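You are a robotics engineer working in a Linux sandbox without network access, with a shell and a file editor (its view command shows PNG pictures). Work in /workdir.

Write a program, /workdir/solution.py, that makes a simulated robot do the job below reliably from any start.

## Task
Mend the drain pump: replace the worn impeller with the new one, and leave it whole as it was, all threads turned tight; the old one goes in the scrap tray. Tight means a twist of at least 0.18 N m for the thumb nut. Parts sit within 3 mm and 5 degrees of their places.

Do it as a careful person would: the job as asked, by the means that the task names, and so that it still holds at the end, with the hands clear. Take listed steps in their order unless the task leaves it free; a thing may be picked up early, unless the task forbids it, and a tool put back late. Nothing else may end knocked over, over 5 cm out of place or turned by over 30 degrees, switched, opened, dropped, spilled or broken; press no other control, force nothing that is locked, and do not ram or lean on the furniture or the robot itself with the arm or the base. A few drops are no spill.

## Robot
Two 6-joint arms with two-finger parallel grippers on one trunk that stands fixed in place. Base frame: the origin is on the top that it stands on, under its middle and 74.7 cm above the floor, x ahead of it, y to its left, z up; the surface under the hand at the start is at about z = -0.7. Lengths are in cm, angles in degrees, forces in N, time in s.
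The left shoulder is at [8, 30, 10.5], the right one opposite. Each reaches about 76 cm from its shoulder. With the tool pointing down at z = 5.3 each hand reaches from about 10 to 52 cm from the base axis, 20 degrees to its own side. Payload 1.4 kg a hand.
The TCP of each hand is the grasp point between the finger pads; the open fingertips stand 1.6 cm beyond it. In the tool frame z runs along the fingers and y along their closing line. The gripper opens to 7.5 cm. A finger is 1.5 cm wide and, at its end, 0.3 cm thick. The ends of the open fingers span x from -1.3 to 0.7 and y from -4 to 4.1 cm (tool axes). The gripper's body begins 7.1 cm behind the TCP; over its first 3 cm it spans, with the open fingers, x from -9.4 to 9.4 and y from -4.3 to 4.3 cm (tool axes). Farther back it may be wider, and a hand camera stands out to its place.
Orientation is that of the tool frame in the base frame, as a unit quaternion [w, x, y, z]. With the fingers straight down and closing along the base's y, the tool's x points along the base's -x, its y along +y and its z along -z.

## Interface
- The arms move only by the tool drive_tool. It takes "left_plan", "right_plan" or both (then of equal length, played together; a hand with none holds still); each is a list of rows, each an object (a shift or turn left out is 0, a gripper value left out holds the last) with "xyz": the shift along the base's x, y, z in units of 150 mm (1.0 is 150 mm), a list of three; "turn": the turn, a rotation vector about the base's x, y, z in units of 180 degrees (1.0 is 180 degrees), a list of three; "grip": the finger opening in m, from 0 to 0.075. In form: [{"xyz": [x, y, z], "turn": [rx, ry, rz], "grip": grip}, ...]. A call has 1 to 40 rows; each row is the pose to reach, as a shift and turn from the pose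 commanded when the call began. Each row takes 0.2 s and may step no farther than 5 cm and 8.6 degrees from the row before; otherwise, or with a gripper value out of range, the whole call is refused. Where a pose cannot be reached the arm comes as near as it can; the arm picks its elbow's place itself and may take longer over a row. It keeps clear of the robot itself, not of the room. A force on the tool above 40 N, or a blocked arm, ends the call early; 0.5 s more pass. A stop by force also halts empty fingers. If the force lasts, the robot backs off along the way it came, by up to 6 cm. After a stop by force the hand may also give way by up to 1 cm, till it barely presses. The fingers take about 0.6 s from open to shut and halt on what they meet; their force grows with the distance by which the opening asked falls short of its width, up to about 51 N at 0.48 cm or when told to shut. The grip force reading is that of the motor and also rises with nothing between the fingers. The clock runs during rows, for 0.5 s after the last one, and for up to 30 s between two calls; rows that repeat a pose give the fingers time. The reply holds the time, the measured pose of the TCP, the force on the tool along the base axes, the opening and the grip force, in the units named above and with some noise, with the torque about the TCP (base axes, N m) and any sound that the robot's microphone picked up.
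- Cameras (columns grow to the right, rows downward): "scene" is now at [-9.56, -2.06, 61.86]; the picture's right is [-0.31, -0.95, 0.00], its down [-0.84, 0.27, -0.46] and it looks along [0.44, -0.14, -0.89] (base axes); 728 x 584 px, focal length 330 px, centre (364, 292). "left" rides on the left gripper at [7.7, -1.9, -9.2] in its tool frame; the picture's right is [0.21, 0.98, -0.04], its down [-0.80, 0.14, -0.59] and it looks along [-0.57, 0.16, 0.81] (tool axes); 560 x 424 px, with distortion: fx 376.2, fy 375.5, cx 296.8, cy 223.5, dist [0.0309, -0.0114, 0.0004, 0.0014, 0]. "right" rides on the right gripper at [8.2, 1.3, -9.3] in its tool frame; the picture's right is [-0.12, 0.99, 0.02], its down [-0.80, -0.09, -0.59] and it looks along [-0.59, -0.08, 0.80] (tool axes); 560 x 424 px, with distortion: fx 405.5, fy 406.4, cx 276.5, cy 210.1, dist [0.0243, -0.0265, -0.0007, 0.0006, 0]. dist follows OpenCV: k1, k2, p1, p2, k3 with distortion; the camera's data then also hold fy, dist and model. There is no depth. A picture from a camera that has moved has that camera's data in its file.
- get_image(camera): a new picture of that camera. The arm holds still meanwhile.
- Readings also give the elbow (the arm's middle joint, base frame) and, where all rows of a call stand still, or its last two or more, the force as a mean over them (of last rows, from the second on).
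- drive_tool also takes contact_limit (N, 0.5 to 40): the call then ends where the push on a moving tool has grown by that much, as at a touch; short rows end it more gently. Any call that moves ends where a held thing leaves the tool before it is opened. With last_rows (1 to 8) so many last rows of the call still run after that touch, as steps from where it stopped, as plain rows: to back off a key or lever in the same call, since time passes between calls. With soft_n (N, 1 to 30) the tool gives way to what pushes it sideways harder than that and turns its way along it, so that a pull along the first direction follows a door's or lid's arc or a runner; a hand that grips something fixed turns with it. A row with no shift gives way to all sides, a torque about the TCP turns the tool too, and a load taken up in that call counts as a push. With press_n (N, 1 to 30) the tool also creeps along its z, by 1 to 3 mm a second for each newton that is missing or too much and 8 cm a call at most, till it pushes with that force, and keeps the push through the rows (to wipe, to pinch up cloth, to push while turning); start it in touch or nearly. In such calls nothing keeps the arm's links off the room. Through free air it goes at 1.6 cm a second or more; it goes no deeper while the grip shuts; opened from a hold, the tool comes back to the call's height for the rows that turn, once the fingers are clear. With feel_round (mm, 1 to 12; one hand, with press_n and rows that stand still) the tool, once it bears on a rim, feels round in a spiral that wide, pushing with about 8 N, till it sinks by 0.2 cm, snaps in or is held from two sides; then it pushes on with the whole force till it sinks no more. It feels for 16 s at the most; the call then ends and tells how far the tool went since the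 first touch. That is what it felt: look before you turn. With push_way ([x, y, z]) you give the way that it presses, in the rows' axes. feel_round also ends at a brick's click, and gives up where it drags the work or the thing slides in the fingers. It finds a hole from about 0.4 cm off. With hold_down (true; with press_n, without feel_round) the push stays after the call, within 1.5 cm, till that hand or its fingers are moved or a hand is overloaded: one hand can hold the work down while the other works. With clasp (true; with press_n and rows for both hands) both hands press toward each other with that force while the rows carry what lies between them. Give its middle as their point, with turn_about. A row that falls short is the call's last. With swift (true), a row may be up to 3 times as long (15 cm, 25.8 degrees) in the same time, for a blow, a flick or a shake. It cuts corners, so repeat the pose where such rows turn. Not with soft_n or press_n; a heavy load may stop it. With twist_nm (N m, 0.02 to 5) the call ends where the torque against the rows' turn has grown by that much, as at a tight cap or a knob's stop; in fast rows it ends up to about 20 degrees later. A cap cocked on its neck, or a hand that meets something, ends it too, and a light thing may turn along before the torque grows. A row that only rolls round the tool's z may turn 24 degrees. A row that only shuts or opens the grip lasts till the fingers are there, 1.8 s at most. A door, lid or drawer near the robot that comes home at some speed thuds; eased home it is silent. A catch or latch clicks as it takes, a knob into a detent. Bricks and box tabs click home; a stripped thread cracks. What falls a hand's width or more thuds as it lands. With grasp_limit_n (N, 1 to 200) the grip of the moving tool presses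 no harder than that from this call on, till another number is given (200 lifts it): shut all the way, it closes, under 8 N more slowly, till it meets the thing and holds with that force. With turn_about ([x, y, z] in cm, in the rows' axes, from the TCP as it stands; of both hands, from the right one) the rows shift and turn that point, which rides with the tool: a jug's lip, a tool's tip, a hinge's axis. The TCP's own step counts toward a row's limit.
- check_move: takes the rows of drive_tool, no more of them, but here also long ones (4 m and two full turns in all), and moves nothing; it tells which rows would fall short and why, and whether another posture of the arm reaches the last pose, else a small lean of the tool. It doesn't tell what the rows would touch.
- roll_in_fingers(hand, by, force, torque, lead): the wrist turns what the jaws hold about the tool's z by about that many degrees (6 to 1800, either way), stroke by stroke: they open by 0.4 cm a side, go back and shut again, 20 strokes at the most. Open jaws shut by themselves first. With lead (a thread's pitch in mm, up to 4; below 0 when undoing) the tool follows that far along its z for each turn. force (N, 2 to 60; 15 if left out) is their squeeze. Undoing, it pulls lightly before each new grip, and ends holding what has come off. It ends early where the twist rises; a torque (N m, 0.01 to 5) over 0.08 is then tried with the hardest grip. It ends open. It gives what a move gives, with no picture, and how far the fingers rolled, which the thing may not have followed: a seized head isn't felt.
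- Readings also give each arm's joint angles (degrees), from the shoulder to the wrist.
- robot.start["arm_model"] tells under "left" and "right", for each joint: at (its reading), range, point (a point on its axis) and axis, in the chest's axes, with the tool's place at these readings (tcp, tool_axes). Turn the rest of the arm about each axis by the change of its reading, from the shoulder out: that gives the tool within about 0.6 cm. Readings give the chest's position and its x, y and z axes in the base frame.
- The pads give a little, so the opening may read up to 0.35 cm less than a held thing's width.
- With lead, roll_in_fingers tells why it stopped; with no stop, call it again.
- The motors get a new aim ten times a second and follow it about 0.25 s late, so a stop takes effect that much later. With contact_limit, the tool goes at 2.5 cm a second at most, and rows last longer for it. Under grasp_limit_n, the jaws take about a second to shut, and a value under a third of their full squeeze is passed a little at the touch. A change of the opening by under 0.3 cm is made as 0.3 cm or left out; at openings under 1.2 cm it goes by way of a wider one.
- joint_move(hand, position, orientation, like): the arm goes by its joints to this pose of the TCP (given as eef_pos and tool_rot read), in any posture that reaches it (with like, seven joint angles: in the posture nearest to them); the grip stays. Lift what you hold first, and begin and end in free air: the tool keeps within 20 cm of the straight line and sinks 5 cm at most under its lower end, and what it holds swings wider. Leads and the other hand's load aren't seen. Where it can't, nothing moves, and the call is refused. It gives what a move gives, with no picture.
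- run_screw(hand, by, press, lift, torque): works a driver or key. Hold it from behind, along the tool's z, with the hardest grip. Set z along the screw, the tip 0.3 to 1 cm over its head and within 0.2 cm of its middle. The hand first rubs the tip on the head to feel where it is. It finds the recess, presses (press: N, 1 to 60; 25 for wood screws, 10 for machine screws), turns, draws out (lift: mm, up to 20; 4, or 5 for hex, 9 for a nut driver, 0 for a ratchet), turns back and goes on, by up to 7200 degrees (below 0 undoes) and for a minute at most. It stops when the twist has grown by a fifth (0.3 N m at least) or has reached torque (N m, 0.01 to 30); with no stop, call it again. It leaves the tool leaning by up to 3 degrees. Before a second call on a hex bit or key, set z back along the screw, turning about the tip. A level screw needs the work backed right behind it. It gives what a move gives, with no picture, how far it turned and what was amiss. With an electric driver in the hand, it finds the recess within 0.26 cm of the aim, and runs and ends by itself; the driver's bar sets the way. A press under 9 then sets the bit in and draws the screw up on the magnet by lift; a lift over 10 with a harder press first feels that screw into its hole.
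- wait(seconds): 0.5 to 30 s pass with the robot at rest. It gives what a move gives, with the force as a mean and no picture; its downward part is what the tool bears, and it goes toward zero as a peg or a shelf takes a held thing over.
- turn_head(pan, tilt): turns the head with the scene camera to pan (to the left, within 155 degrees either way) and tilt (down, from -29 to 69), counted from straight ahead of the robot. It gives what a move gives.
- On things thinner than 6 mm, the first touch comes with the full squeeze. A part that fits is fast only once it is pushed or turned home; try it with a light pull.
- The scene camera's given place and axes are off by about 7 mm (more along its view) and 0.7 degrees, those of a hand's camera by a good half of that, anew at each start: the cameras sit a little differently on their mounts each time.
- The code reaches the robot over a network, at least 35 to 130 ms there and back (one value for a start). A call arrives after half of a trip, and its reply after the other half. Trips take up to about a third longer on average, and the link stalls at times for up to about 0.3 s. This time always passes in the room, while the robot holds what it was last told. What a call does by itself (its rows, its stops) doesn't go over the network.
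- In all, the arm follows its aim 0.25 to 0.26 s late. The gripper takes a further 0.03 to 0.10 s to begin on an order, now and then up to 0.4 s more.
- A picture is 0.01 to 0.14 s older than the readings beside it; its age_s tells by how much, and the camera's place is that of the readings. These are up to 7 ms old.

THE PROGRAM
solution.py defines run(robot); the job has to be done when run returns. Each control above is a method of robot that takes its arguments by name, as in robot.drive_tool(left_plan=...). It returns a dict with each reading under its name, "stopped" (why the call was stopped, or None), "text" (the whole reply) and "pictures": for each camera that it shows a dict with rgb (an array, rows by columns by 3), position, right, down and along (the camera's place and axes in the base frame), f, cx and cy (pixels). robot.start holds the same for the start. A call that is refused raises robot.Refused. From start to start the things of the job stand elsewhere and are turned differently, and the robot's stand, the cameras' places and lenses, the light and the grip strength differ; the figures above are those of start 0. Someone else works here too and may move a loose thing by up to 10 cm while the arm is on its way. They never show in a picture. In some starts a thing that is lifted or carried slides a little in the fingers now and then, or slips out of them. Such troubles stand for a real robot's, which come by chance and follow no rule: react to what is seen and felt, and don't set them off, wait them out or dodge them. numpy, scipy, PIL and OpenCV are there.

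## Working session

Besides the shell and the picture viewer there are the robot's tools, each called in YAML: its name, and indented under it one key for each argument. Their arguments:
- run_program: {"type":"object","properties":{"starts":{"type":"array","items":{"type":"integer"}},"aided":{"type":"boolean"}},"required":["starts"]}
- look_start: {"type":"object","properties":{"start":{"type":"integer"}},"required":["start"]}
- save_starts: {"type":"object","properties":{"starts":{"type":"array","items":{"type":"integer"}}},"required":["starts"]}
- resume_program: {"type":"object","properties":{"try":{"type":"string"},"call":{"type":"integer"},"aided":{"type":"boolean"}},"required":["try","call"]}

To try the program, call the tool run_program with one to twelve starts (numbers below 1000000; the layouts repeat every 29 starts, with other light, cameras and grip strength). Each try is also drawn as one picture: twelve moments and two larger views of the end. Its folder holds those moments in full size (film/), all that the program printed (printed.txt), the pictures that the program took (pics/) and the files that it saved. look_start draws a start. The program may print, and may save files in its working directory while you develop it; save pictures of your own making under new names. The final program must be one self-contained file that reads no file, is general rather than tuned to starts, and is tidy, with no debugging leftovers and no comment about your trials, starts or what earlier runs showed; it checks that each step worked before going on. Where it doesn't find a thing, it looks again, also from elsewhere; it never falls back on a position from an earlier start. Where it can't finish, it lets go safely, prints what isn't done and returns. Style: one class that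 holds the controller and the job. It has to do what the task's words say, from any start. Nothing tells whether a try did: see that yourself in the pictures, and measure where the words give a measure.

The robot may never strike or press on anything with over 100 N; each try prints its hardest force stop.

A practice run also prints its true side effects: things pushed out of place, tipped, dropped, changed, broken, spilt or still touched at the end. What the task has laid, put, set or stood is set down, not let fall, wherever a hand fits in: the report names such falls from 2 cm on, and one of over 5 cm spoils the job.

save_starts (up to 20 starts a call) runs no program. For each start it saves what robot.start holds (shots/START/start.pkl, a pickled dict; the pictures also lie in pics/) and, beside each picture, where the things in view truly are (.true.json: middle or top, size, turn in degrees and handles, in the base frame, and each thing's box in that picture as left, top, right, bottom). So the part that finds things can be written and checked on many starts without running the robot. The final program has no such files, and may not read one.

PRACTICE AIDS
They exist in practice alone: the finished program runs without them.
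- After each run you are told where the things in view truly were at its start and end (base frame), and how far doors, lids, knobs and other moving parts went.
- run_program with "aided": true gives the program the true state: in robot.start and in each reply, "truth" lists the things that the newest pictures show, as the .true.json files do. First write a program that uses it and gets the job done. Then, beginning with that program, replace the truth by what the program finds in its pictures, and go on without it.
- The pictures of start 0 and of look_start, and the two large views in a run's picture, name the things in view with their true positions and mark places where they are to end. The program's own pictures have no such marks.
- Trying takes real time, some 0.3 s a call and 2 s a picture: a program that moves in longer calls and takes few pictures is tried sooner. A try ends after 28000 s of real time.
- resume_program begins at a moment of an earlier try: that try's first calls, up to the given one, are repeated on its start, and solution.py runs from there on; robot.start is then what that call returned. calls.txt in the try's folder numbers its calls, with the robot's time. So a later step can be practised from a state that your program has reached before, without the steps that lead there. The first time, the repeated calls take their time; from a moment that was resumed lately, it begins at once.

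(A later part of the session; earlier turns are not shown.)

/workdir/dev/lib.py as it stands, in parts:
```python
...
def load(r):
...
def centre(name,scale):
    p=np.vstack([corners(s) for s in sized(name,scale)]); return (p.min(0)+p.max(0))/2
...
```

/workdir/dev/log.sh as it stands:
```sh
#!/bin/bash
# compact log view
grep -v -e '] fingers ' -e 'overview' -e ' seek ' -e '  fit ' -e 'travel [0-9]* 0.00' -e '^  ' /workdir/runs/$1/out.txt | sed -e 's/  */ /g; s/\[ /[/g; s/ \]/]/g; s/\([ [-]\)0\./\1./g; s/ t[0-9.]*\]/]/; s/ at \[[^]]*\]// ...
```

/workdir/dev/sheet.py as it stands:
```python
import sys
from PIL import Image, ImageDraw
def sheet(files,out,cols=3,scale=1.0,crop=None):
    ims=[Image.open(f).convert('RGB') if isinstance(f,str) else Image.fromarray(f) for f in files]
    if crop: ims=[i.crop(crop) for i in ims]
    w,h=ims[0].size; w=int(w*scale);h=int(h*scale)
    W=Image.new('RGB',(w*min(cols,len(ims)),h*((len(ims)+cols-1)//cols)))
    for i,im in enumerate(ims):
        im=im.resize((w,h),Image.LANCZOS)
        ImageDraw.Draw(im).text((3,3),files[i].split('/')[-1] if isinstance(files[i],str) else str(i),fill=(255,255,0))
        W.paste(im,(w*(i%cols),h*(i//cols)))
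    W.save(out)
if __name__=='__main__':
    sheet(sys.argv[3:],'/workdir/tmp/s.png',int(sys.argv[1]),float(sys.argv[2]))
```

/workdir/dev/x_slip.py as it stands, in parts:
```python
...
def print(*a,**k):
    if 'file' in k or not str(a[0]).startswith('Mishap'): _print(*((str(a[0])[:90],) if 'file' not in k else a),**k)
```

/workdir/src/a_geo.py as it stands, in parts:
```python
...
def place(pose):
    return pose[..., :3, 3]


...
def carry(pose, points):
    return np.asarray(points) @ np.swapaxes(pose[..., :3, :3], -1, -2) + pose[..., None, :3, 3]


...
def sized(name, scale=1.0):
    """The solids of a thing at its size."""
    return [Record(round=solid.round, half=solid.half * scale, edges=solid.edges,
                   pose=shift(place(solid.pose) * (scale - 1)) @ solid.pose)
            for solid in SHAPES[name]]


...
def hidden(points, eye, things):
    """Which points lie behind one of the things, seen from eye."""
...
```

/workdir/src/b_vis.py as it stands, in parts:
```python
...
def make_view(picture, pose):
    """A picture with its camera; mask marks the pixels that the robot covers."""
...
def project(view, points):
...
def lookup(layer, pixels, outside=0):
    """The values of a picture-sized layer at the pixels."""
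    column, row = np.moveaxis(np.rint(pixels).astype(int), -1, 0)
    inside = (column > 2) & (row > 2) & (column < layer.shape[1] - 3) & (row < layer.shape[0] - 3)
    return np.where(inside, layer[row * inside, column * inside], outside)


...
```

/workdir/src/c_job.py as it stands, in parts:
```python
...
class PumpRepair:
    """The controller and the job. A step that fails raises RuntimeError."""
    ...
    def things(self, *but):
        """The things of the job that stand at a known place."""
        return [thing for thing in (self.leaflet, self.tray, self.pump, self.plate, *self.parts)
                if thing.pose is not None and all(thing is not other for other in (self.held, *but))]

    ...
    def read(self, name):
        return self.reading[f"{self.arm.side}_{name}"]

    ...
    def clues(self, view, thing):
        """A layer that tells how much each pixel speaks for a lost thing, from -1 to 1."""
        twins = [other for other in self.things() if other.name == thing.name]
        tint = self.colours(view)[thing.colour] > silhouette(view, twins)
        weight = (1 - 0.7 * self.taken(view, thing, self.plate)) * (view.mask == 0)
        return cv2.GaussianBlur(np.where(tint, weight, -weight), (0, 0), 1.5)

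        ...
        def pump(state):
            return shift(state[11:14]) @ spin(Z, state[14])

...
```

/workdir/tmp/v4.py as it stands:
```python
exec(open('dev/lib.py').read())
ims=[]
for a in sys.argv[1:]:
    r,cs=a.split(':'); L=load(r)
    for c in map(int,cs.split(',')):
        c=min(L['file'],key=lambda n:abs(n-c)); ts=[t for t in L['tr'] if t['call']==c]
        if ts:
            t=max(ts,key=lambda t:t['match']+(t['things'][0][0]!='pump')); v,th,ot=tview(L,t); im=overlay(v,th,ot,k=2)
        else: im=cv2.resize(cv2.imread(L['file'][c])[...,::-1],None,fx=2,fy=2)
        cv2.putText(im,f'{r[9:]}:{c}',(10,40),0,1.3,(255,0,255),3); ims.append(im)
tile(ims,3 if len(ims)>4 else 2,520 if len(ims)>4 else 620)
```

```bash
cd /workdir && sleep 200; cat tmp/x1.out tmp/x2.out | grep 026; cat >> dev/lib.py <<'EOF'
def searches(pat):
    for f in sorted(glob.glob(f'/workdir/runs/{pat}/searches.pkl')):
        r=f.split('/')[-2]; L=load(r)
        for d in pickle.load(open(f,'rb')):
            if not d['views']: continue
            j=PumpRepair.__new__(PumpRepair); vars(j).update(d['state']); part=d['thing']; views=[]
            for t in (j.pump,*j.parts): t.solids=sized(t.name,j.scale)
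            for c,cam,pose,m in d['views']:
                p=dict(L['rec'][c-1][2]['pictures'][cam]); p['rgb']=cv2.imread(L['file'][c])[...,::-1]; v=make_view(p,pose); v.camera=cam; v.call=c; v.reading=L['read'][c]
                v.mask=np.unpackbits(m).reshape(v.mask.shape); views.append(v)
            tw=[carry(t.pose,[centre(t.name,j.scale)])[0] for t in j.things() if t.name==part.name]; T=None
            for n in range(d['call']+1,max(L['tru'])):
                c=[t for t in L['tru'][n] if part.name in t['name'] and 'centre' in t and all(norm(x-t['centre'])>1.5 for x in tw)]
                if c and L['rec'][n-1][0]=='get_image': T=c[0]; break
            yield f"{r[:3]}/{r[9:]}@{d['call']}",j,part,views,T
EOF
cat > tmp/s1.py <<'EOF'
exec(open('dev/lib.py').read())
ims=[]
for r,j,part,views,T in searches('026_*'):
    if T is None: print(r,part.name,len(views)//2,'no truth'); continue
    if len(views)<=10: continue
    c=np.array(T['centre']); s=''
    for v in views[:24]:
        j.reading=v.reading; cl=j.clues(v,part); px=project(v,c+0.4*np.array([0*X,X,-X,Y,-Y])); x=lookup(cl,px,np.nan).max()
        s+=('.' if np.isnan(x) else 'h' if hidden(c[None],place(v.pose),j.things()+[j.trunk])[0] else '+' if x>.5 else '-' if x<-.5 else 'o')+' '*(v.camera!='scene')
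    print(r,part.name[:5],len(views)//2,c,carry(inv(j.pump.pose),[c])[0].round(),T['tilt'],s)
EOF
OMP_NUM_THREADS=1 python tmp/s1.py
```

```text
026_start0
026_start2
026_start4
026_start10
026_start11
026_start20
026_start14
026_start15
026_start16
026_start17
026/10@130 clamp 9 [ 22.9 -34.    9.1] [-0. -0.  7.] 0 hh hh h. hh hh hh hh hh hh 
026/11@464 thumb 8 [10.7 35.6  0.7] [-22. -15.  -1.] 90 h. h. h. h. h. h. h. h. 
026/14@135 thumb 20 [28.2 18.8  0.5] [-2.  9. -1.] 90 ++ ++ ++ ++ o. o. ++ o. ++ ++ ++ +h 
026/14@196 thumb 11 [28.2 18.8  0.5] [-2.  9. -1.] 90 oo ++ ++ ++ o. ++ +. ++ o+ o. ++ 
026/15@60 thumb 7 [27.1 16.9  5.6] [-0. 12.  4.] 1 oo -o o- -. -- -. o. 
026/15@91 thumb 7 [27.1 16.9  5.6] [-0. 12.  4.] 1 -- o. -. -. -. o- oo 
026/15@296 clamp 6 [24.7 32.8  0.2] [-16.  10.  -1.] 0 -. -- -- -- o- o- 
026/15@357 shaft 18 [17.  12.1  2.1] [5. 2. 1.] 180 oh o+ oh o. o. oh o+ oh oh oh oh oh 
026/17@212 worn  15 [ 20.1 -41.4   0.9] [24.  6. -1.] 0 ++ o+ o+ ++ ++ ++ ++ +h ++ o+ o+ +o 
026/2@195 new i 13 [ 9.4 -5.   3.2] [-4. -6.  2.] 125 +. o+ o+ ++ +. +- ++ ++ o. ++ o+ +. 
026/20@65 thumb 20 [5.4 2.9 0.4] [ 16. -14.  -1.] 90 h. ho h. h. h. h. h. h. h. h. ho h. 
026/20@126 thumb 20 [5.4 2.9 0.4] [ 16. -14.  -1.] 90 ho h. h. h. h. h. ho h. h. h. hh h. 
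026/4@182 worn  14 [ 19.  -10.4   6.7] [ 0. -0.  5.] 0 hh hh hh hh hh hh h. hh h. h. h. hh 
026/4@225 worn  14 [ 19.  -10.4   6.7] [ 0. -0.  5.] 0 hh h. hh hh hh hh hh h. h. h. h. h. 
026/4@268 worn  8 [ 19.  -10.4   6.7] [ 0. -0.  5.] 0 hh hh hh hh h. hh hh hh 
026/4@337 worn  12 [ 19.  -10.4   6.7] [ 0. -0.  5.] 0 hh hh hh hh hh hh hh hh hh h. h. hh 
026/4@386 worn  8 [ 19.1 -10.5   6.7] [0. 0. 5.] 0 o+ oh oo oo oo oo o. oo 
026/4@430 worn  11 [ 19.1 -10.5   6.7] [0. 0. 5.] 0 o+ oo oh oo oo o. oo o. o. o. o. 
026/4@617 clamp 6 [ 16.4 -52.7   0.5] [42. -8. -1.] 176 o- o- o+ o- o- o- 
```

```bash
cd /workdir && bash dev/log.sh 026_start15 150| awk '/^\[56/{p=1} /^\[95/{p=0} p' | cut -c1-130; bash dev/log.sh 026_start14 150| awk '/^\[135/{p=1} /^\[170/{p=0} p' | grep fallen | cut -c1-130;  bash dev/log.sh 026_start14 150| grep '] fallen' | sed -n 2,6p; bash dev/log.sh 026_start19 150| grep '] fallen' | sed -n 3,7p; python tmp/v4.py 026_start15:61,65,82 026_start14:140,143 026_start19:258
```

```text
[56] FORCED thumb nut travel [-.01 12.78 3.18]
[58] MISHAP the thumb nut slipped out of the fingers ['lay_down', 'set_down', 'travel', '_d', 'drive'] [26.92 17.43 4.97]
[62] inspect thumb nut [30. 11.5 .5] .66 1
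[65] inspect thumb nut [30. 11.5 .5] .66 2
[68] inspect thumb nut [36. -16.5 .5] 1.46 0
[71] inspect thumb nut [30. 11.5 .5] .93 3
[74] inspect thumb nut [36.5 -15.5 .5] 2.54 2
[77] inspect thumb nut [33.5 -14.5 .5] 2.13 2
[80] inspect thumb nut [30. 11.5 .5] .93 4
[80] fallen thumb nut 4 .70 .42 err [3.45 -5.75 -5.25] yaw 109.6/-18.0 tilt 1.9/1 1.94
[80] found thumb nut table err [3.45 -5.75 -5.25] yaw 109.6/-18.0 tilt 1.9/1
[80] odd thumb nut 2.25 [.03 .55 2.51] 23.23 22.06 8
[82] follow thumb nut .70 [.09 -.06 .1] err [3.51 -5.79 -5.15] yaw 109.6/-18.0 tilt .1/1
[88] follow thumb nut .61 [-.31 -.24 .14] err [3.19 -6.04 -5.01] yaw 109.7/-18.0 tilt .2/1
[89] odd thumb nut 2.25 [-.03 .35 2.62] 13.80 13.96 93
[91] follow thumb nut .67 [.24 .13 -.14] err [3.43 -5.91 -5.14] yaw 109.7/-18.0 tilt .0/1
[93] inspect thumb nut [36.5 -15.5 .5] .50 0
[96] inspect thumb nut [36.5 -15.5 .5] .95 1
[99] inspect thumb nut [36.5 -15.5 .5] 2.04 2
[102] inspect thumb nut [36.5 -15.5 .5] 2.65 3
[105] inspect thumb nut [30.5 11. .5] .00 1
[108] inspect thumb nut [30. 11.5 .5] .59 2
[111] inspect thumb nut [30. 11.5 .5] 1.24 3
[114] found thumb nut table err [3.57 -5.32 -5.01] yaw .0/-18.0 tilt .0/1
[114] odd thumb nut 2.25 [-.26 -.15 2.48] 13.07 13.03 41
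[116] follow thumb nut .69 [-.06 -.47 -.13] err [3.51 -5.79 -5.14] yaw -.1/-18.0 tilt .1/1
[118] inspect thumb nut [36.5 -15.5 .5] .47 0
[121] inspect thumb nut [36.5 -15.5 .5] 1.20 1
[124] inspect thumb nut [36.5 -15.5 .5] 2.24 2
[127] inspect thumb nut [36.5 -15.5 .5] 2.75 3
[130] inspect thumb nut [30.5 11.5 .5] .00 1
[133] found thumb nut table err [3.45 -5.64 -5.12] yaw .0/-18.0 tilt .0/1
[133] odd thumb nut 2.25 [-.2 -.09 2.48] 10.01 10.02 41
[135] follow thumb nut .66 [.02 -.26 -.03] err [3.48 -5.9 -5.16] yaw -.1/-18.0 tilt .0/1
[137] inspect thumb nut [36. -16.5 .5] .48 0
[140] inspect thumb nut [36. -16.5 .5] .97 1
[143] inspect thumb nut [36. -16.5 .5] 1.61 2
[146] inspect thumb nut [34.5 -15. .5] 1.90 3
[149] inspect thumb nut [30.5 11.5 .5] .00 1
[152] found thumb nut table err [3.42 -5.64 -5.07] yaw .0/-18.0 tilt .1/1
[152] odd thumb nut 2.25 [-.64 -.26 2.44] 27.82 27.83 53
[154] follow thumb nut .66 [-.04 -.31 -.05] err [3.38 -5.95 -5.11] yaw .0/-18.0 tilt .1/1
[158] follow thumb nut .61 [.03 .04 -.03] err [3.41 -5.91 -5.14] yaw -.1/-18.0 tilt .1/1
[161] hold thumb nut .64 .67 [.47 .02 2.39] [-27.49 -.91] err [.06 .02 -.05] yaw -.6/158.0 tilt 1.6/180
[163] spot thumb nut 1500 [27. 23.] 2.67 22.14 .00 28.68
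[165] hold thumb nut .53 .57 [.49 -.04 2.39] [-27.8 .69] err [.03 .16 -.13] yaw -59.4/99.0 tilt 1.2/179
[169] down thumb nut [27.29 23.18 -.44] -.30
[172] follow thumb nut .68 [.19 -.16 -.11] err [.28 .01 -.18] yaw -59.2/99.0 tilt .1/180
[172] === STEP thumb nut lay_down
[176] stroke 84
[270] pull 6.89 .65
[273] hold thumb nut .89 .90 [-.37 .01 1.91] [-.17 .52] err [. .14 -.05] yaw 57.8/146.0 tilt 18.0/18
[274] spot thumb nut 1500 [25.5 3.5] 2.82 32.90 .00 .55
[276] hold thumb nut .88 .87 [-.37 . 1.91] [-.29 .7] err [.23 -.32 .11] yaw -79.0/8.0 tilt .8/1
[280] down thumb nut [25.61 3.27 -.28] -.30
[283] follow thumb nut .84 [.14 .06 -.03] err [.25 -.27 .06] yaw -79.1/8.0 tilt .1/0
[283] === STEP clamp bar lay_down
[290] hold clamp bar .82 .82 [-.33 .01 1.81] [.2 -.07] err [.12 -.02 .08] yaw -90.4/-91.0 tilt .1/0
[291] spot clamp bar 1500 [25.5 38.] 2.81 21.08 .00 .22
[292] FORCED clamp bar travel [-15.29 10.99 13.52]
[293] !! drive_tool ['heard: thud']
[294] MISHAP the clamp bar slipped out of the fingers ['lay_down', 'set_down', 'travel', '_d', 'drive'] [25.33 33.57 17.02]
[298] inspect clamp bar [27.5 34. .5] 1.38 1
[301] inspect clamp bar [22. 31.5 .5] 1.88 1
[304] inspect clamp bar [27.5 34. .5] 3.94 3
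[307] inspect clamp bar [22. 31.5 .5] 3.89 3
[310] inspect clamp bar [14.18 24.8 13.] 2.66 1
[312] inspect clamp bar [27.5 34. .5] 6.68 6
[312] fallen clamp bar 5 .67 .47 err [.08 .29 .17] yaw 25.1/25.0 tilt .6/0 .65
[312] found clamp bar table err [.08 .29 .17] yaw 25.1/25.0 tilt .6/0
[314] follow clamp bar .86 [.14 .01 -.02] err [.22 .31 .15] yaw 25.4/25.0 tilt .1/0
[317] follow clamp bar .79 [.03 -.03 -.03] err [.25 .28 .12] yaw 25.4/25.0 tilt .3/0
[320] hold clamp bar .84 .84 [-.12 -. 1.96] [.33 .29] err [.13 .23 .11] yaw 25.2/25.0 tilt .2/0
[321] spot clamp bar 1500 [25.5 38.] 2.81 21.08 .00 .44
[323] hold clamp bar .87 .87 [-.12 -.02 1.94] [.04 .8] err [.1 .34 .09] yaw 39.7/39.0 tilt .9/1
[327] down clamp bar [25.73 38.18 -.23] -.30
[330] follow clamp bar .86 [-.05 -.06 -.02] err [.17 .33 .16] yaw 39.7/39.0 tilt .2/0
[330] === STEP housing lay_down
[338] hold housing .85 .84 [-.4 .02 5.26] [.39 -.24] err [.08 .04 .06] yaw -90.5/-91.0 tilt .6/0
[339] spot housing 1500 [1.5 12.5] 2.71 18.07 .00 .46
[341] hold housing .84 .84 [-.41 .03 5.25] [.42 -.39] err [.04 -.35 .04] yaw -99.7/-100.0 tilt .4/0
[344] down housing [1.49 12.49 -.3] -.30
[347] follow housing .86 [-.05 .07 -.01] err [.02 -.28 .05] yaw -100.0/-100.0 tilt .2/0
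[347] === STEP shaft clip lay_down
[353] !! drive_tool ['heard: pop']
[353] FORCED shaft clip rise [-.17 -.08 6.31]
[355] MISHAP the shaft clip slipped out of the fingers ['take', 'rise', '_d', 'drive'] [14.5 17.07 11.49]
[359] inspect shaft clip [14.5 17. .5] -.00 1
[362] inspect shaft clip [14.15 17.3 7.] -.00 2
[365] inspect shaft clip [18.65 17.28 13.] -.00 2
[368] inspect shaft clip [9.64 15.82 13.] -.00 2
[370] inspect shaft clip [18.63 14.28 4.] -.01 5
[370] fallen shaft clip 5 .75 .03 err [.25 .03 .33] yaw 162.3/122.0 tilt 13.5/180 13.48
[373] inspect shaft clip [9.63 14.32 4.] -.00 3
[376] inspect shaft clip [9. 19.5 .5] -.00 1
[379] inspect shaft clip [9.5 25.5 .5] -.00 3
[381] inspect shaft clip [8.18 24.83 11.5] .00 1
[383] inspect shaft clip [14. 6.5 .5] -.00 4
[383] fallen shaft clip 4 .79 -.33 92.25
[384] !! drive_tool ["left hand out of reach, approached as far as the arm can: row 4 (row 4: the arm would meet the robot's body;
[386] inspect shaft clip [14.15 17.3 7.] -.00 8
[386] fallen shaft clip 5 .88 -.07 29.83
[389] inspect shaft clip [4.5 13.5 .5] -.00 7
[389] fallen shaft clip 5 .59 -.21 err [-16.06 1.07 4.77] yaw -50.9/122.0 tilt 120.0/180 119.99
[392] inspect shaft clip [15. 18. .5] -.00 9
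[392] fallen shaft clip 5 .88 -.09 69.46
[395] inspect shaft clip [3. 19.5 .5] -.00 6
[395] fallen shaft clip 5 .56 -.73 115.21
[398] inspect shaft clip [27. 22.5 .5] -.00 8
[398] fallen shaft clip 5 .96 -.39 err [10.99 10.88 -1.86] yaw 112.0/122.0 tilt 88.3/180 88.29
[401] inspect shaft clip [3.5 25.5 .5] -.00 8
[401] fallen shaft clip 5 .90 -.20 err [-13.42 14.19 4.48] yaw -58.6/122.0 tilt 89.3/180 89.26
[403] inspect shaft clip [11. 31.5 .5] -.00 3
[405] inspect shaft clip [16.5 12.5 .5] .65 12
[405] fallen shaft clip 5 .83 .25 err [-.1 .23 -.41] yaw -137.2/122.0 tilt 177.7/180 177.68
[405] found shaft clip fallen err [-.1 .23 -.41] yaw -137.2/122.0 tilt 177.7/180
[405] odd shaft clip 1.40 [.01 -.54 -.73] 157.17 23.56 10
[407] follow shaft clip 1.00 [.19 -.24 .13] err [.1 -.01 -.28] yaw -137.2/122.0 tilt 177.6/180
[413] follow shaft clip .95 [-.07 -.04 .29] err [.03 -.05 .01] yaw -137.2/122.0 tilt 177.9/180
[414] odd shaft clip 1.40 [-.04 -.56 -.76] 156.29 24.08 75
[416] follow shaft clip .97 [.13 .11 -.1] err [.16 .06 -.08] yaw -137.2/122.0 tilt 178.0/180
[419] follow shaft clip .95 [-.08 -.05 .2] err [.08 -. .12] yaw -137.2/122.0 tilt 178.3/180
[422] hold shaft clip .86 .86 [.34 . .8] [-23.12 .51] err [.07 . .12] yaw -141.4/122.0 tilt 177.2/179
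[424] spot shaft clip 1500 [28.5 29.] 2.60 22.54 116.15 40.05
[426] hold shaft clip .74 .82 [.34 . .8] [-23.57 .31] err [.31 .06 .29] yaw -114.4/127.0 tilt 116.0/117
[429] down shaft clip [28.6 29.05 1.03] -.30
[431] MISHAP the shaft clip doesn't lie as it was set down ['back_off', 'lay_down', 'set_down'] [28.19 29.27 4.6]
[435] inspect shaft clip [28.5 29. .5] .93 1
[438] inspect shaft clip [28.5 29. .5] 1.73 2
[441] inspect shaft clip [28.5 29. .5] 2.63 3
[444] inspect shaft clip [28.5 29. .5] 3.33 4
[444] fallen shaft clip 4 .65 .89 err [.16 .15 .34] yaw -115.5/64.0 tilt 89.1/90 89.06
[444] found shaft clip fallen err [.16 .15 .34] yaw -115.5/64.0 tilt 89.1/90
[444] odd shaft clip 1.40 [-.59 -.65 .56] 96.28 9.86 50
[446] follow shaft clip .87 [.18 -.08 -.29] err [.35 .07 .05] yaw -115.4/64.0 tilt 89.0/90
[451] follow shaft clip .94 [.02 -.2 -.08] err [.37 -.13 -.03] yaw -115.6/64.0 tilt 89.4/90
[454] hold shaft clip .37 .56 [.34 -.19 .25] [-57.19 -2.61] err [.63 -.24 .92] yaw -114.8/79.0 tilt 85.8/91
[456] spot shaft clip 1500 [27. 17.] 2.55 24.70 92.30 .00
[458] hold shaft clip .37 .44 [.34 -.19 .25] [-57.19 -2.61] err [-.11 -.66 .86] yaw 174.7/30.0 tilt 92.0/97
[460] down shaft clip [27.15 16.83 1.22] -.30
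[462] MISHAP the shaft clip doesn't lie as it was set down ['back_off', 'lay_down', 'set_down'] [27.16 16.59 4.03]
[466] inspect shaft clip [27.5 17. .5] .70 1
[469] inspect shaft clip [27.5 17. .5] 1.40 2
[472] inspect shaft clip [27.5 17. .5] 1.97 3
[475] inspect shaft clip [27.5 17. .5] 2.79 4
[475] fallen shaft clip 4 .72 .78 err [.18 .06 .34] yaw 178.2/-1.0 tilt 88.7/90 88.71
[475] found shaft clip fallen err [.18 .06 .34] yaw 178.2/-1.0 tilt 88.7/90
[475] odd shaft clip 1.40 [.35 -.88 1.34] 54.90 34.14 87
[477] follow shaft clip .89 [-.14 -.03 -.07] err [.03 .03 .27] yaw 178.3/-1.0 tilt 88.8/90
[482] follow shaft clip .87 [.09 .14 -.01] err [.12 .17 .25] yaw 178.3/-1.0 tilt 89.1/90
[485] hold shaft clip .82 .81 [.65 .08 1.83] [-47.34 .73] err [.24 .05 .24] yaw 179.5/3.0 tilt 89.9/91
[487] spot shaft clip 1500 [30. 30.5] 2.43 24.01 12.86 42.86
[489] hold shaft clip .78 .80 [.66 .05 1.83] [-47.33 1.35] err [.3 .29 .29] yaw -119.6/8.0 tilt 13.2/15
[492] down shaft clip [30.39 30.51 .08] -.30
[495] follow shaft clip .75 [.15 -.21 -.19] err [.54 .2 .24] yaw -119.2/10.0 tilt .0/0
[495] === STEP worn impeller scrap
[505] hold worn impeller .80 .80 [-.02 .01 3.22] [-.6 -.38] err [.03 -.02 .11] yaw -90.2/-90.0 tilt .9/1
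[507] follow scrap tray .71 [-.14 -.18 .3] err [.1 -.14 .39] yaw 85.1/-95.0 tilt .3/0
[509] hold worn impeller .83 .83 [-.02 .02 3.22] [-.64 -.51] err [.31 -.23 .46] yaw -94.6/-95.0 tilt .2/0
[512] down worn impeller [19.9 -9.85 .36] -.30
[515] follow worn impeller .78 [.04 .03 -.15] err [.23 -.21 .23] yaw -99.0/-95.0 tilt .2/0
[515] === STEP new impeller mount
[517] follow new impeller .74 [.09 -.4 -.08] err [.16 -.34 .03] yaw -1.8/-96.0 tilt .1/0
[523] follow new impeller .68 [.06 .04 -.03] err [.22 -.3 .] yaw -2.0/-96.0 tilt .2/0
[526] hold new impeller .72 .79 [.06 -. 3.28] [-1.76 .15] err [.15 -.25 .01] yaw -2.0/-96.0 tilt 2.0/0
[528] hold new impeller .74 .80 [.09 -.01 3.26] [-2.26 .5] err [.24 -.18 -.11] yaw -.1/-95.0 tilt .0/2
[531] hold new impeller .75 .80 [.09 -.01 3.24] [-2.19 .56] err [.06 -.14 -.05] yaw -.5/-95.0 tilt .3/2
[531] line up new impeller [.04 .13 .07] [.21 .24 .05]
[533] hold new impeller .76 .80 [.1 -.01 3.23] [-2.09 .59] err [.09 -.12 .02] yaw -.4/-95.0 tilt .2/2
[533] line up new impeller [.06 .08 .06] [-.03 .17 -.03]
[534] ease new impeller 2.28 .12 [-.05 .01 2.33] [1.3, .5, .4]
[535] ease new impeller 1.48 .12 [.02 .01 1.42] [.1, -.3, 1.1]
[536] ease new impeller .68 .12 [.03 -.01 .63] [1.4, -.8, .8]
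[537] ease new impeller -.12 .12 [-.01 -.06 .3] [1.1, -.3, 4.2]
[540] hold new impeller .76 .79 [.1 -.01 3.22] [-1.95 .62] err [.17 -.07 -.09] yaw -.3/-96.0 tilt .3/2
[540] line up new impeller [.01 -.04 -.01] [-.36 .01 -.46]
[541] ease new impeller -.35 .20 [.02 -.08 -.12] [.3, .5, 3.7]
[542] ease new impeller -.50 .12 [-. -.1 -.13] [-.2, .3, 5.6]
[545] seated new impeller .74 [.03 . -.03] [-.13 .03 .18] err [.04 -. .11] yaw -90.3/-95.0 tilt .0/0
[545] === STEP shaft clip mount
[547] follow shaft clip .86 [-.35 .22 -.23] err [.19 .43 .01] yaw -119.9/10.0 tilt .0/0
[551] follow shaft clip .85 [.03 .05 -.02] err [.22 .48 -.01] yaw -120.0/10.0 tilt .0/0
[554] hold shaft clip .89 .89 [-.24 .02 1.7] [.11 -.38] err [.15 .46 .04] yaw -120.2/10.0 tilt .5/0
[556] hold shaft clip .97 .97 [-.25 .02 1.7] [.23 -.27] err [.16 -.18 -.] yaw 120.6/-109.0 tilt .2/1
[559] hold shaft clip .99 .99 [-.25 .02 1.7] [.18 -.14] err [.21 -.15 .09] yaw 119.9/-110.0 tilt .3/0
[559] line up shaft clip [.01 -. .12] [.26 -.03 .15]
[560] ease shaft clip .04 .12 [-.08 -.02 .23] [1.0, 1.0, .4]
[561] ease shaft clip -.33 .12 [-.07 -.03 -.02] [.0, -.7, 2.4]
[562] press 1 9.37 [.3, -.5, 8.7]
[563] press 2 9.36 [.6, -1.1, 12.8]
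[564] !! drive_tool ['heard: snap']
[564] press 3 9.23 [1.8, -.4, 15.3]
[568] seated shaft clip .82 [-.01 .01 -.01] [.51 -.09 .01] err [.14 -.1 .16] yaw -90.3/-110.0 tilt .0/0
[568] === STEP housing mount
[570] follow housing .85 [. -.07 -.04] err [.02 -.34 .01] yaw -100.0/-100.0 tilt .4/0
[577] follow housing .83 [.07 .01 .07] err [.08 -.34 .07] yaw -99.7/-100.0 tilt .2/0
[580] hold housing .82 .83 [-.08 -. 5.21] [.17 .04] err [.17 -.35 .14] yaw -99.8/-100.0 tilt .2/0
[582] hold housing .83 .83 [-.08 -.01 5.21] [.2 .23] err [.21 -.11 .] yaw -90.4/-91.0 tilt .7/0
[585] hold housing .82 .82 [-.07 -. 5.21] [.04 .05] err [.12 -.15 .06] yaw -90.3/-91.0 tilt .6/1
[585] line up housing [.01 -.09 -.06] [-.21 .45 -.1]
[586] ease housing .48 .12 [-.01 -.12 .5] [1.3, -1.9, 1.5]
[587] ease housing -.32 .12 [.07 -.08 -.01] [.2, -.7, 2.8]
[588] ease housing -.50 .12 [.07 -.05 -.02] [.3, .1, 3.9]
[591] seated housing .88 [-.01 . -.03] [-.04 .12 .16] err [.09 -.09 .06] yaw -90.3/-90.0 tilt .0/0
[591] === STEP clamp bar mount
[593] follow clamp bar .87 [.09 -.01 -.03] err [.26 .32 .13] yaw 39.7/39.0 tilt .2/0
[599] follow clamp bar .82 [-.06 -.04 .06] err [.2 .27 .19] yaw 39.7/39.0 tilt .3/0
[602] hold clamp bar .85 .85 [-.12 -.01 1.86] [.41 .74] err [.07 .35 .18] yaw 40.0/39.0 tilt .6/0
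[604] hold clamp bar .84 .85 [-.12 -. 1.85] [.2 .62] err [.14 -.1 .09] yaw -90.3/-91.0 tilt .6/1
[607] hold clamp bar .84 .84 [-.11 -. 1.85] [.23 .8] err [.12 -.13 .15] yaw -90.2/-90.0 tilt .4/1
[607] line up clamp bar [-.01 . -.12] [-.3 .29 .09]
[608] ease clamp bar 2.10 .12 [-.01 -.03 1.99] [1.0, -1.3, .6]
[609] ease clamp bar 1.30 .12 [.08 -.03 1.17] [1.2, .3, -.7]
[610] ease clamp bar .50 .12 [-. -.05 .37] [.3, -1.0, -.2]
[611] ease clamp bar -.30 .12 [-.01 -.03 .03] [-.4, .2, 4.6]
[612] ease clamp bar -.50 .12 [. -.03 .01] [-.4, .1, 6.6]
[615] seated clamp bar .85 [-.05 -.02 .02] [-.61 -.01 -.09] err [.14 -.1 .1] yaw -90.3/-90.0 tilt .0/0
[615] === STEP thumb nut mount
[617] follow thumb nut .87 [.1 .1 -.] err [.35 -.17 .06] yaw -79.1/8.0 tilt .1/0
[620] follow thumb nut .86 [.04 -.03 -.02] err [.39 -.2 .05] yaw -79.0/8.0 tilt .1/0
[623] hold thumb nut .90 .90 [-.12 .03 2.16] [-.29 -.35] err [.41 -.1 .07] yaw -79.2/8.0 tilt 1.0/1
[625] hold thumb nut .90 .87 [-.12 .02 2.15] [-.19 -.14] err [.32 -.03 -.07] yaw -45.3/41.0 tilt .1/1
[629] hold thumb nut .93 .89 [-.11 .02 2.15] [-.19 -.03] err [.31 -.17 -.] yaw -45.1/42.0 tilt .4/0
[629] line up thumb nut [-.1 -.03 -.06] [-.34 .27 .33]
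[630] ease thumb nut .83 .12 [.07 . 1.24] [.4, .5, 3.9]
[633] hold thumb nut .93 .89 [-.11 .02 2.15] [-.21 .06] err [.2 -.06 -.04] yaw -44.7/42.0 tilt .4/1
[633] line up thumb nut [.03 .01 -.02] [-.3 .14 .52]
[634] ease thumb nut .59 .20 [.12 .09 .51] [.9, -.9, .8]
[635] ease thumb nut .15 .12 [.16 .07 .38] [3.0, -1.1, 4.5]
[638] run .21 False .02
[641] run .42 False .05
[644] run .63 False .04
[647] run .84 False .06
[650] run 1.06 False .04
[653] run 1.27 False .07
[656] run 1.48 False .04
[659] run 1.69 False .02
[662] run 1.90 False .07
[665] run 2.11 False .05
[668] run 2.32 False .05
[671] run 2.53 False .07
[674] run 2.74 False .04
[677] run 2.96 False .02
[680] run 3.17 False .04
[683] run 3.38 False .05
[686] run 3.59 False .03
[689] run 3.80 False .08
[692] run 4.01 False .03
[695] run 4.22 False .05
[698] run 4.43 False .03
[701] run 4.64 False .05
[704] run 4.86 False .03
[707] run 5.07 False .07
[710] run 5.28 False .04
[713] run 5.49 False .03
[716] run 5.70 False .05
[719] run 5.91 False .01
[722] run 6.12 False .09
[725] !! drive_tool ['stopped in row 4 (left hand): the torque grew by the amount asked; the commanded pose is now the measured on
[725] run 6.33 True -.24
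[733] tight [.33, .34, .35, .49] 7
[736] seated thumb nut .85 [-.01 .04 -.06] [-.64 -.94 -.01] err [.06 -.06 .14] yaw -90.3/0.0 tilt .0/0
[736] === STEP thumb nut mount
[738] follow thumb nut .67 [-.09 .07 .05] err [.19 .08 -.13] yaw -59.0/99.0 tilt .0/180
[742] follow thumb nut .69 [. -.06 -.08] err [.19 .02 -.2] yaw -58.8/99.0 tilt .1/180
[745] hold thumb nut .66 .71 [-.2 -.01 2.07] [-1.76 .18] err [.12 .03 -.14] yaw -58.9/98.0 tilt 2.2/180
[747] hold thumb nut .69 .69 [-.18 -.01 2.08] [-2.41 -.32] err [.11 -.01 -.15] yaw 30.7/-172.0 tilt 1.4/178
[751] hold thumb nut .72 .72 [-.17 -. 2.08] [-2.65 -.82] err [.04 -.16 -.16] yaw 29.2/-173.0 tilt .7/178
[751] line up thumb nut [-.03 -.03 -.01] [.32 .52 -.46]
[752] ease thumb nut .83 .12 [-.1 .03 .86] [.2, .3, 1.1]
[753] ease thumb nut .15 .12 [-.1 -.03 .25] [-.1, .7, .9]
[756] run .68 False .09
[759] run 1.36 False .04
[762] run 2.03 False .11
[765] run 2.71 False .05
[768] run 3.39 False .07
[771] run 4.07 False .06
[774] run 4.74 False .05
[777] run 5.42 False .09
[780] !! drive_tool ['stopped in row 7 (left hand): the torque grew by the amount asked; the commanded pose is now the measured on
[780] run 6.10 True -.11
[812] tight [.28, .29, .45, .57] 31
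[815] seated thumb nut .60 [-.09 -.12 -.1] [-.3 -.3 -.01] err [.12 -.04 .14] yaw -90.3/-120.0 tilt .0/180
[818] end clamp bar err [.14 -.1 .1] yaw -90.3/-90.0 tilt .0/0
[818] end scrap tray err [.1 -.14 .39] yaw 85.1/-95.0 tilt .3/0
[818] end new impeller err [.04 -. .11] yaw -90.3/-95.0 tilt .0/0
[818] end leaflet err [-.21 -.5 -.35] yaw -95.9/-96.0 tilt .0/0
[818] cpu 105.39
[152] fallen thumb nut 4 .50 .11 err [.3 -13.13 .38] yaw -121.1/95.0 tilt 12.7/0 12.66
[155] fallen thumb nut 4 .56 -.18 err [13.51 -38.37 1.07] yaw -2.1/-42.0 tilt 151.0/90 151.01
[158] fallen thumb nut 4 .81 -.11 err [-9.13 -10.28 7.72] yaw 128.1/95.0 tilt 129.4/0 129.37
[161] fallen thumb nut 5 .65 -.00 err [.42 .04 .44] yaw 155.2/-42.0 tilt 88.7/90 88.69
[164] fallen thumb nut 5 .65 -.07 err [.43 .06 .41] yaw 144.7/-42.0 tilt 89.0/90 89.02
[268] fallen new impeller 4 .67 -.01 err [.52 .05 -1.96] yaw -93.0/160.0 tilt 178.9/0 178.91
[271] fallen new impeller 5 .69 -.10 err [.5 .04 -1.96] yaw -98.6/160.0 tilt 179.4/0 179.37
[274] fallen new impeller 5 .73 -.05 err [.49 .05 -1.97] yaw 86.6/160.0 tilt 179.7/0 179.75
[283] fallen new impeller 5 .96 -.00 err [.76 -16.15 8.53] yaw -88.1/160.0 tilt 37.8/0 37.81
[286] fallen new impeller 5 .46 -.00 err [12.06 -11.56 -.95] yaw 84.5/160.0 tilt 117.0/0 117.04
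```

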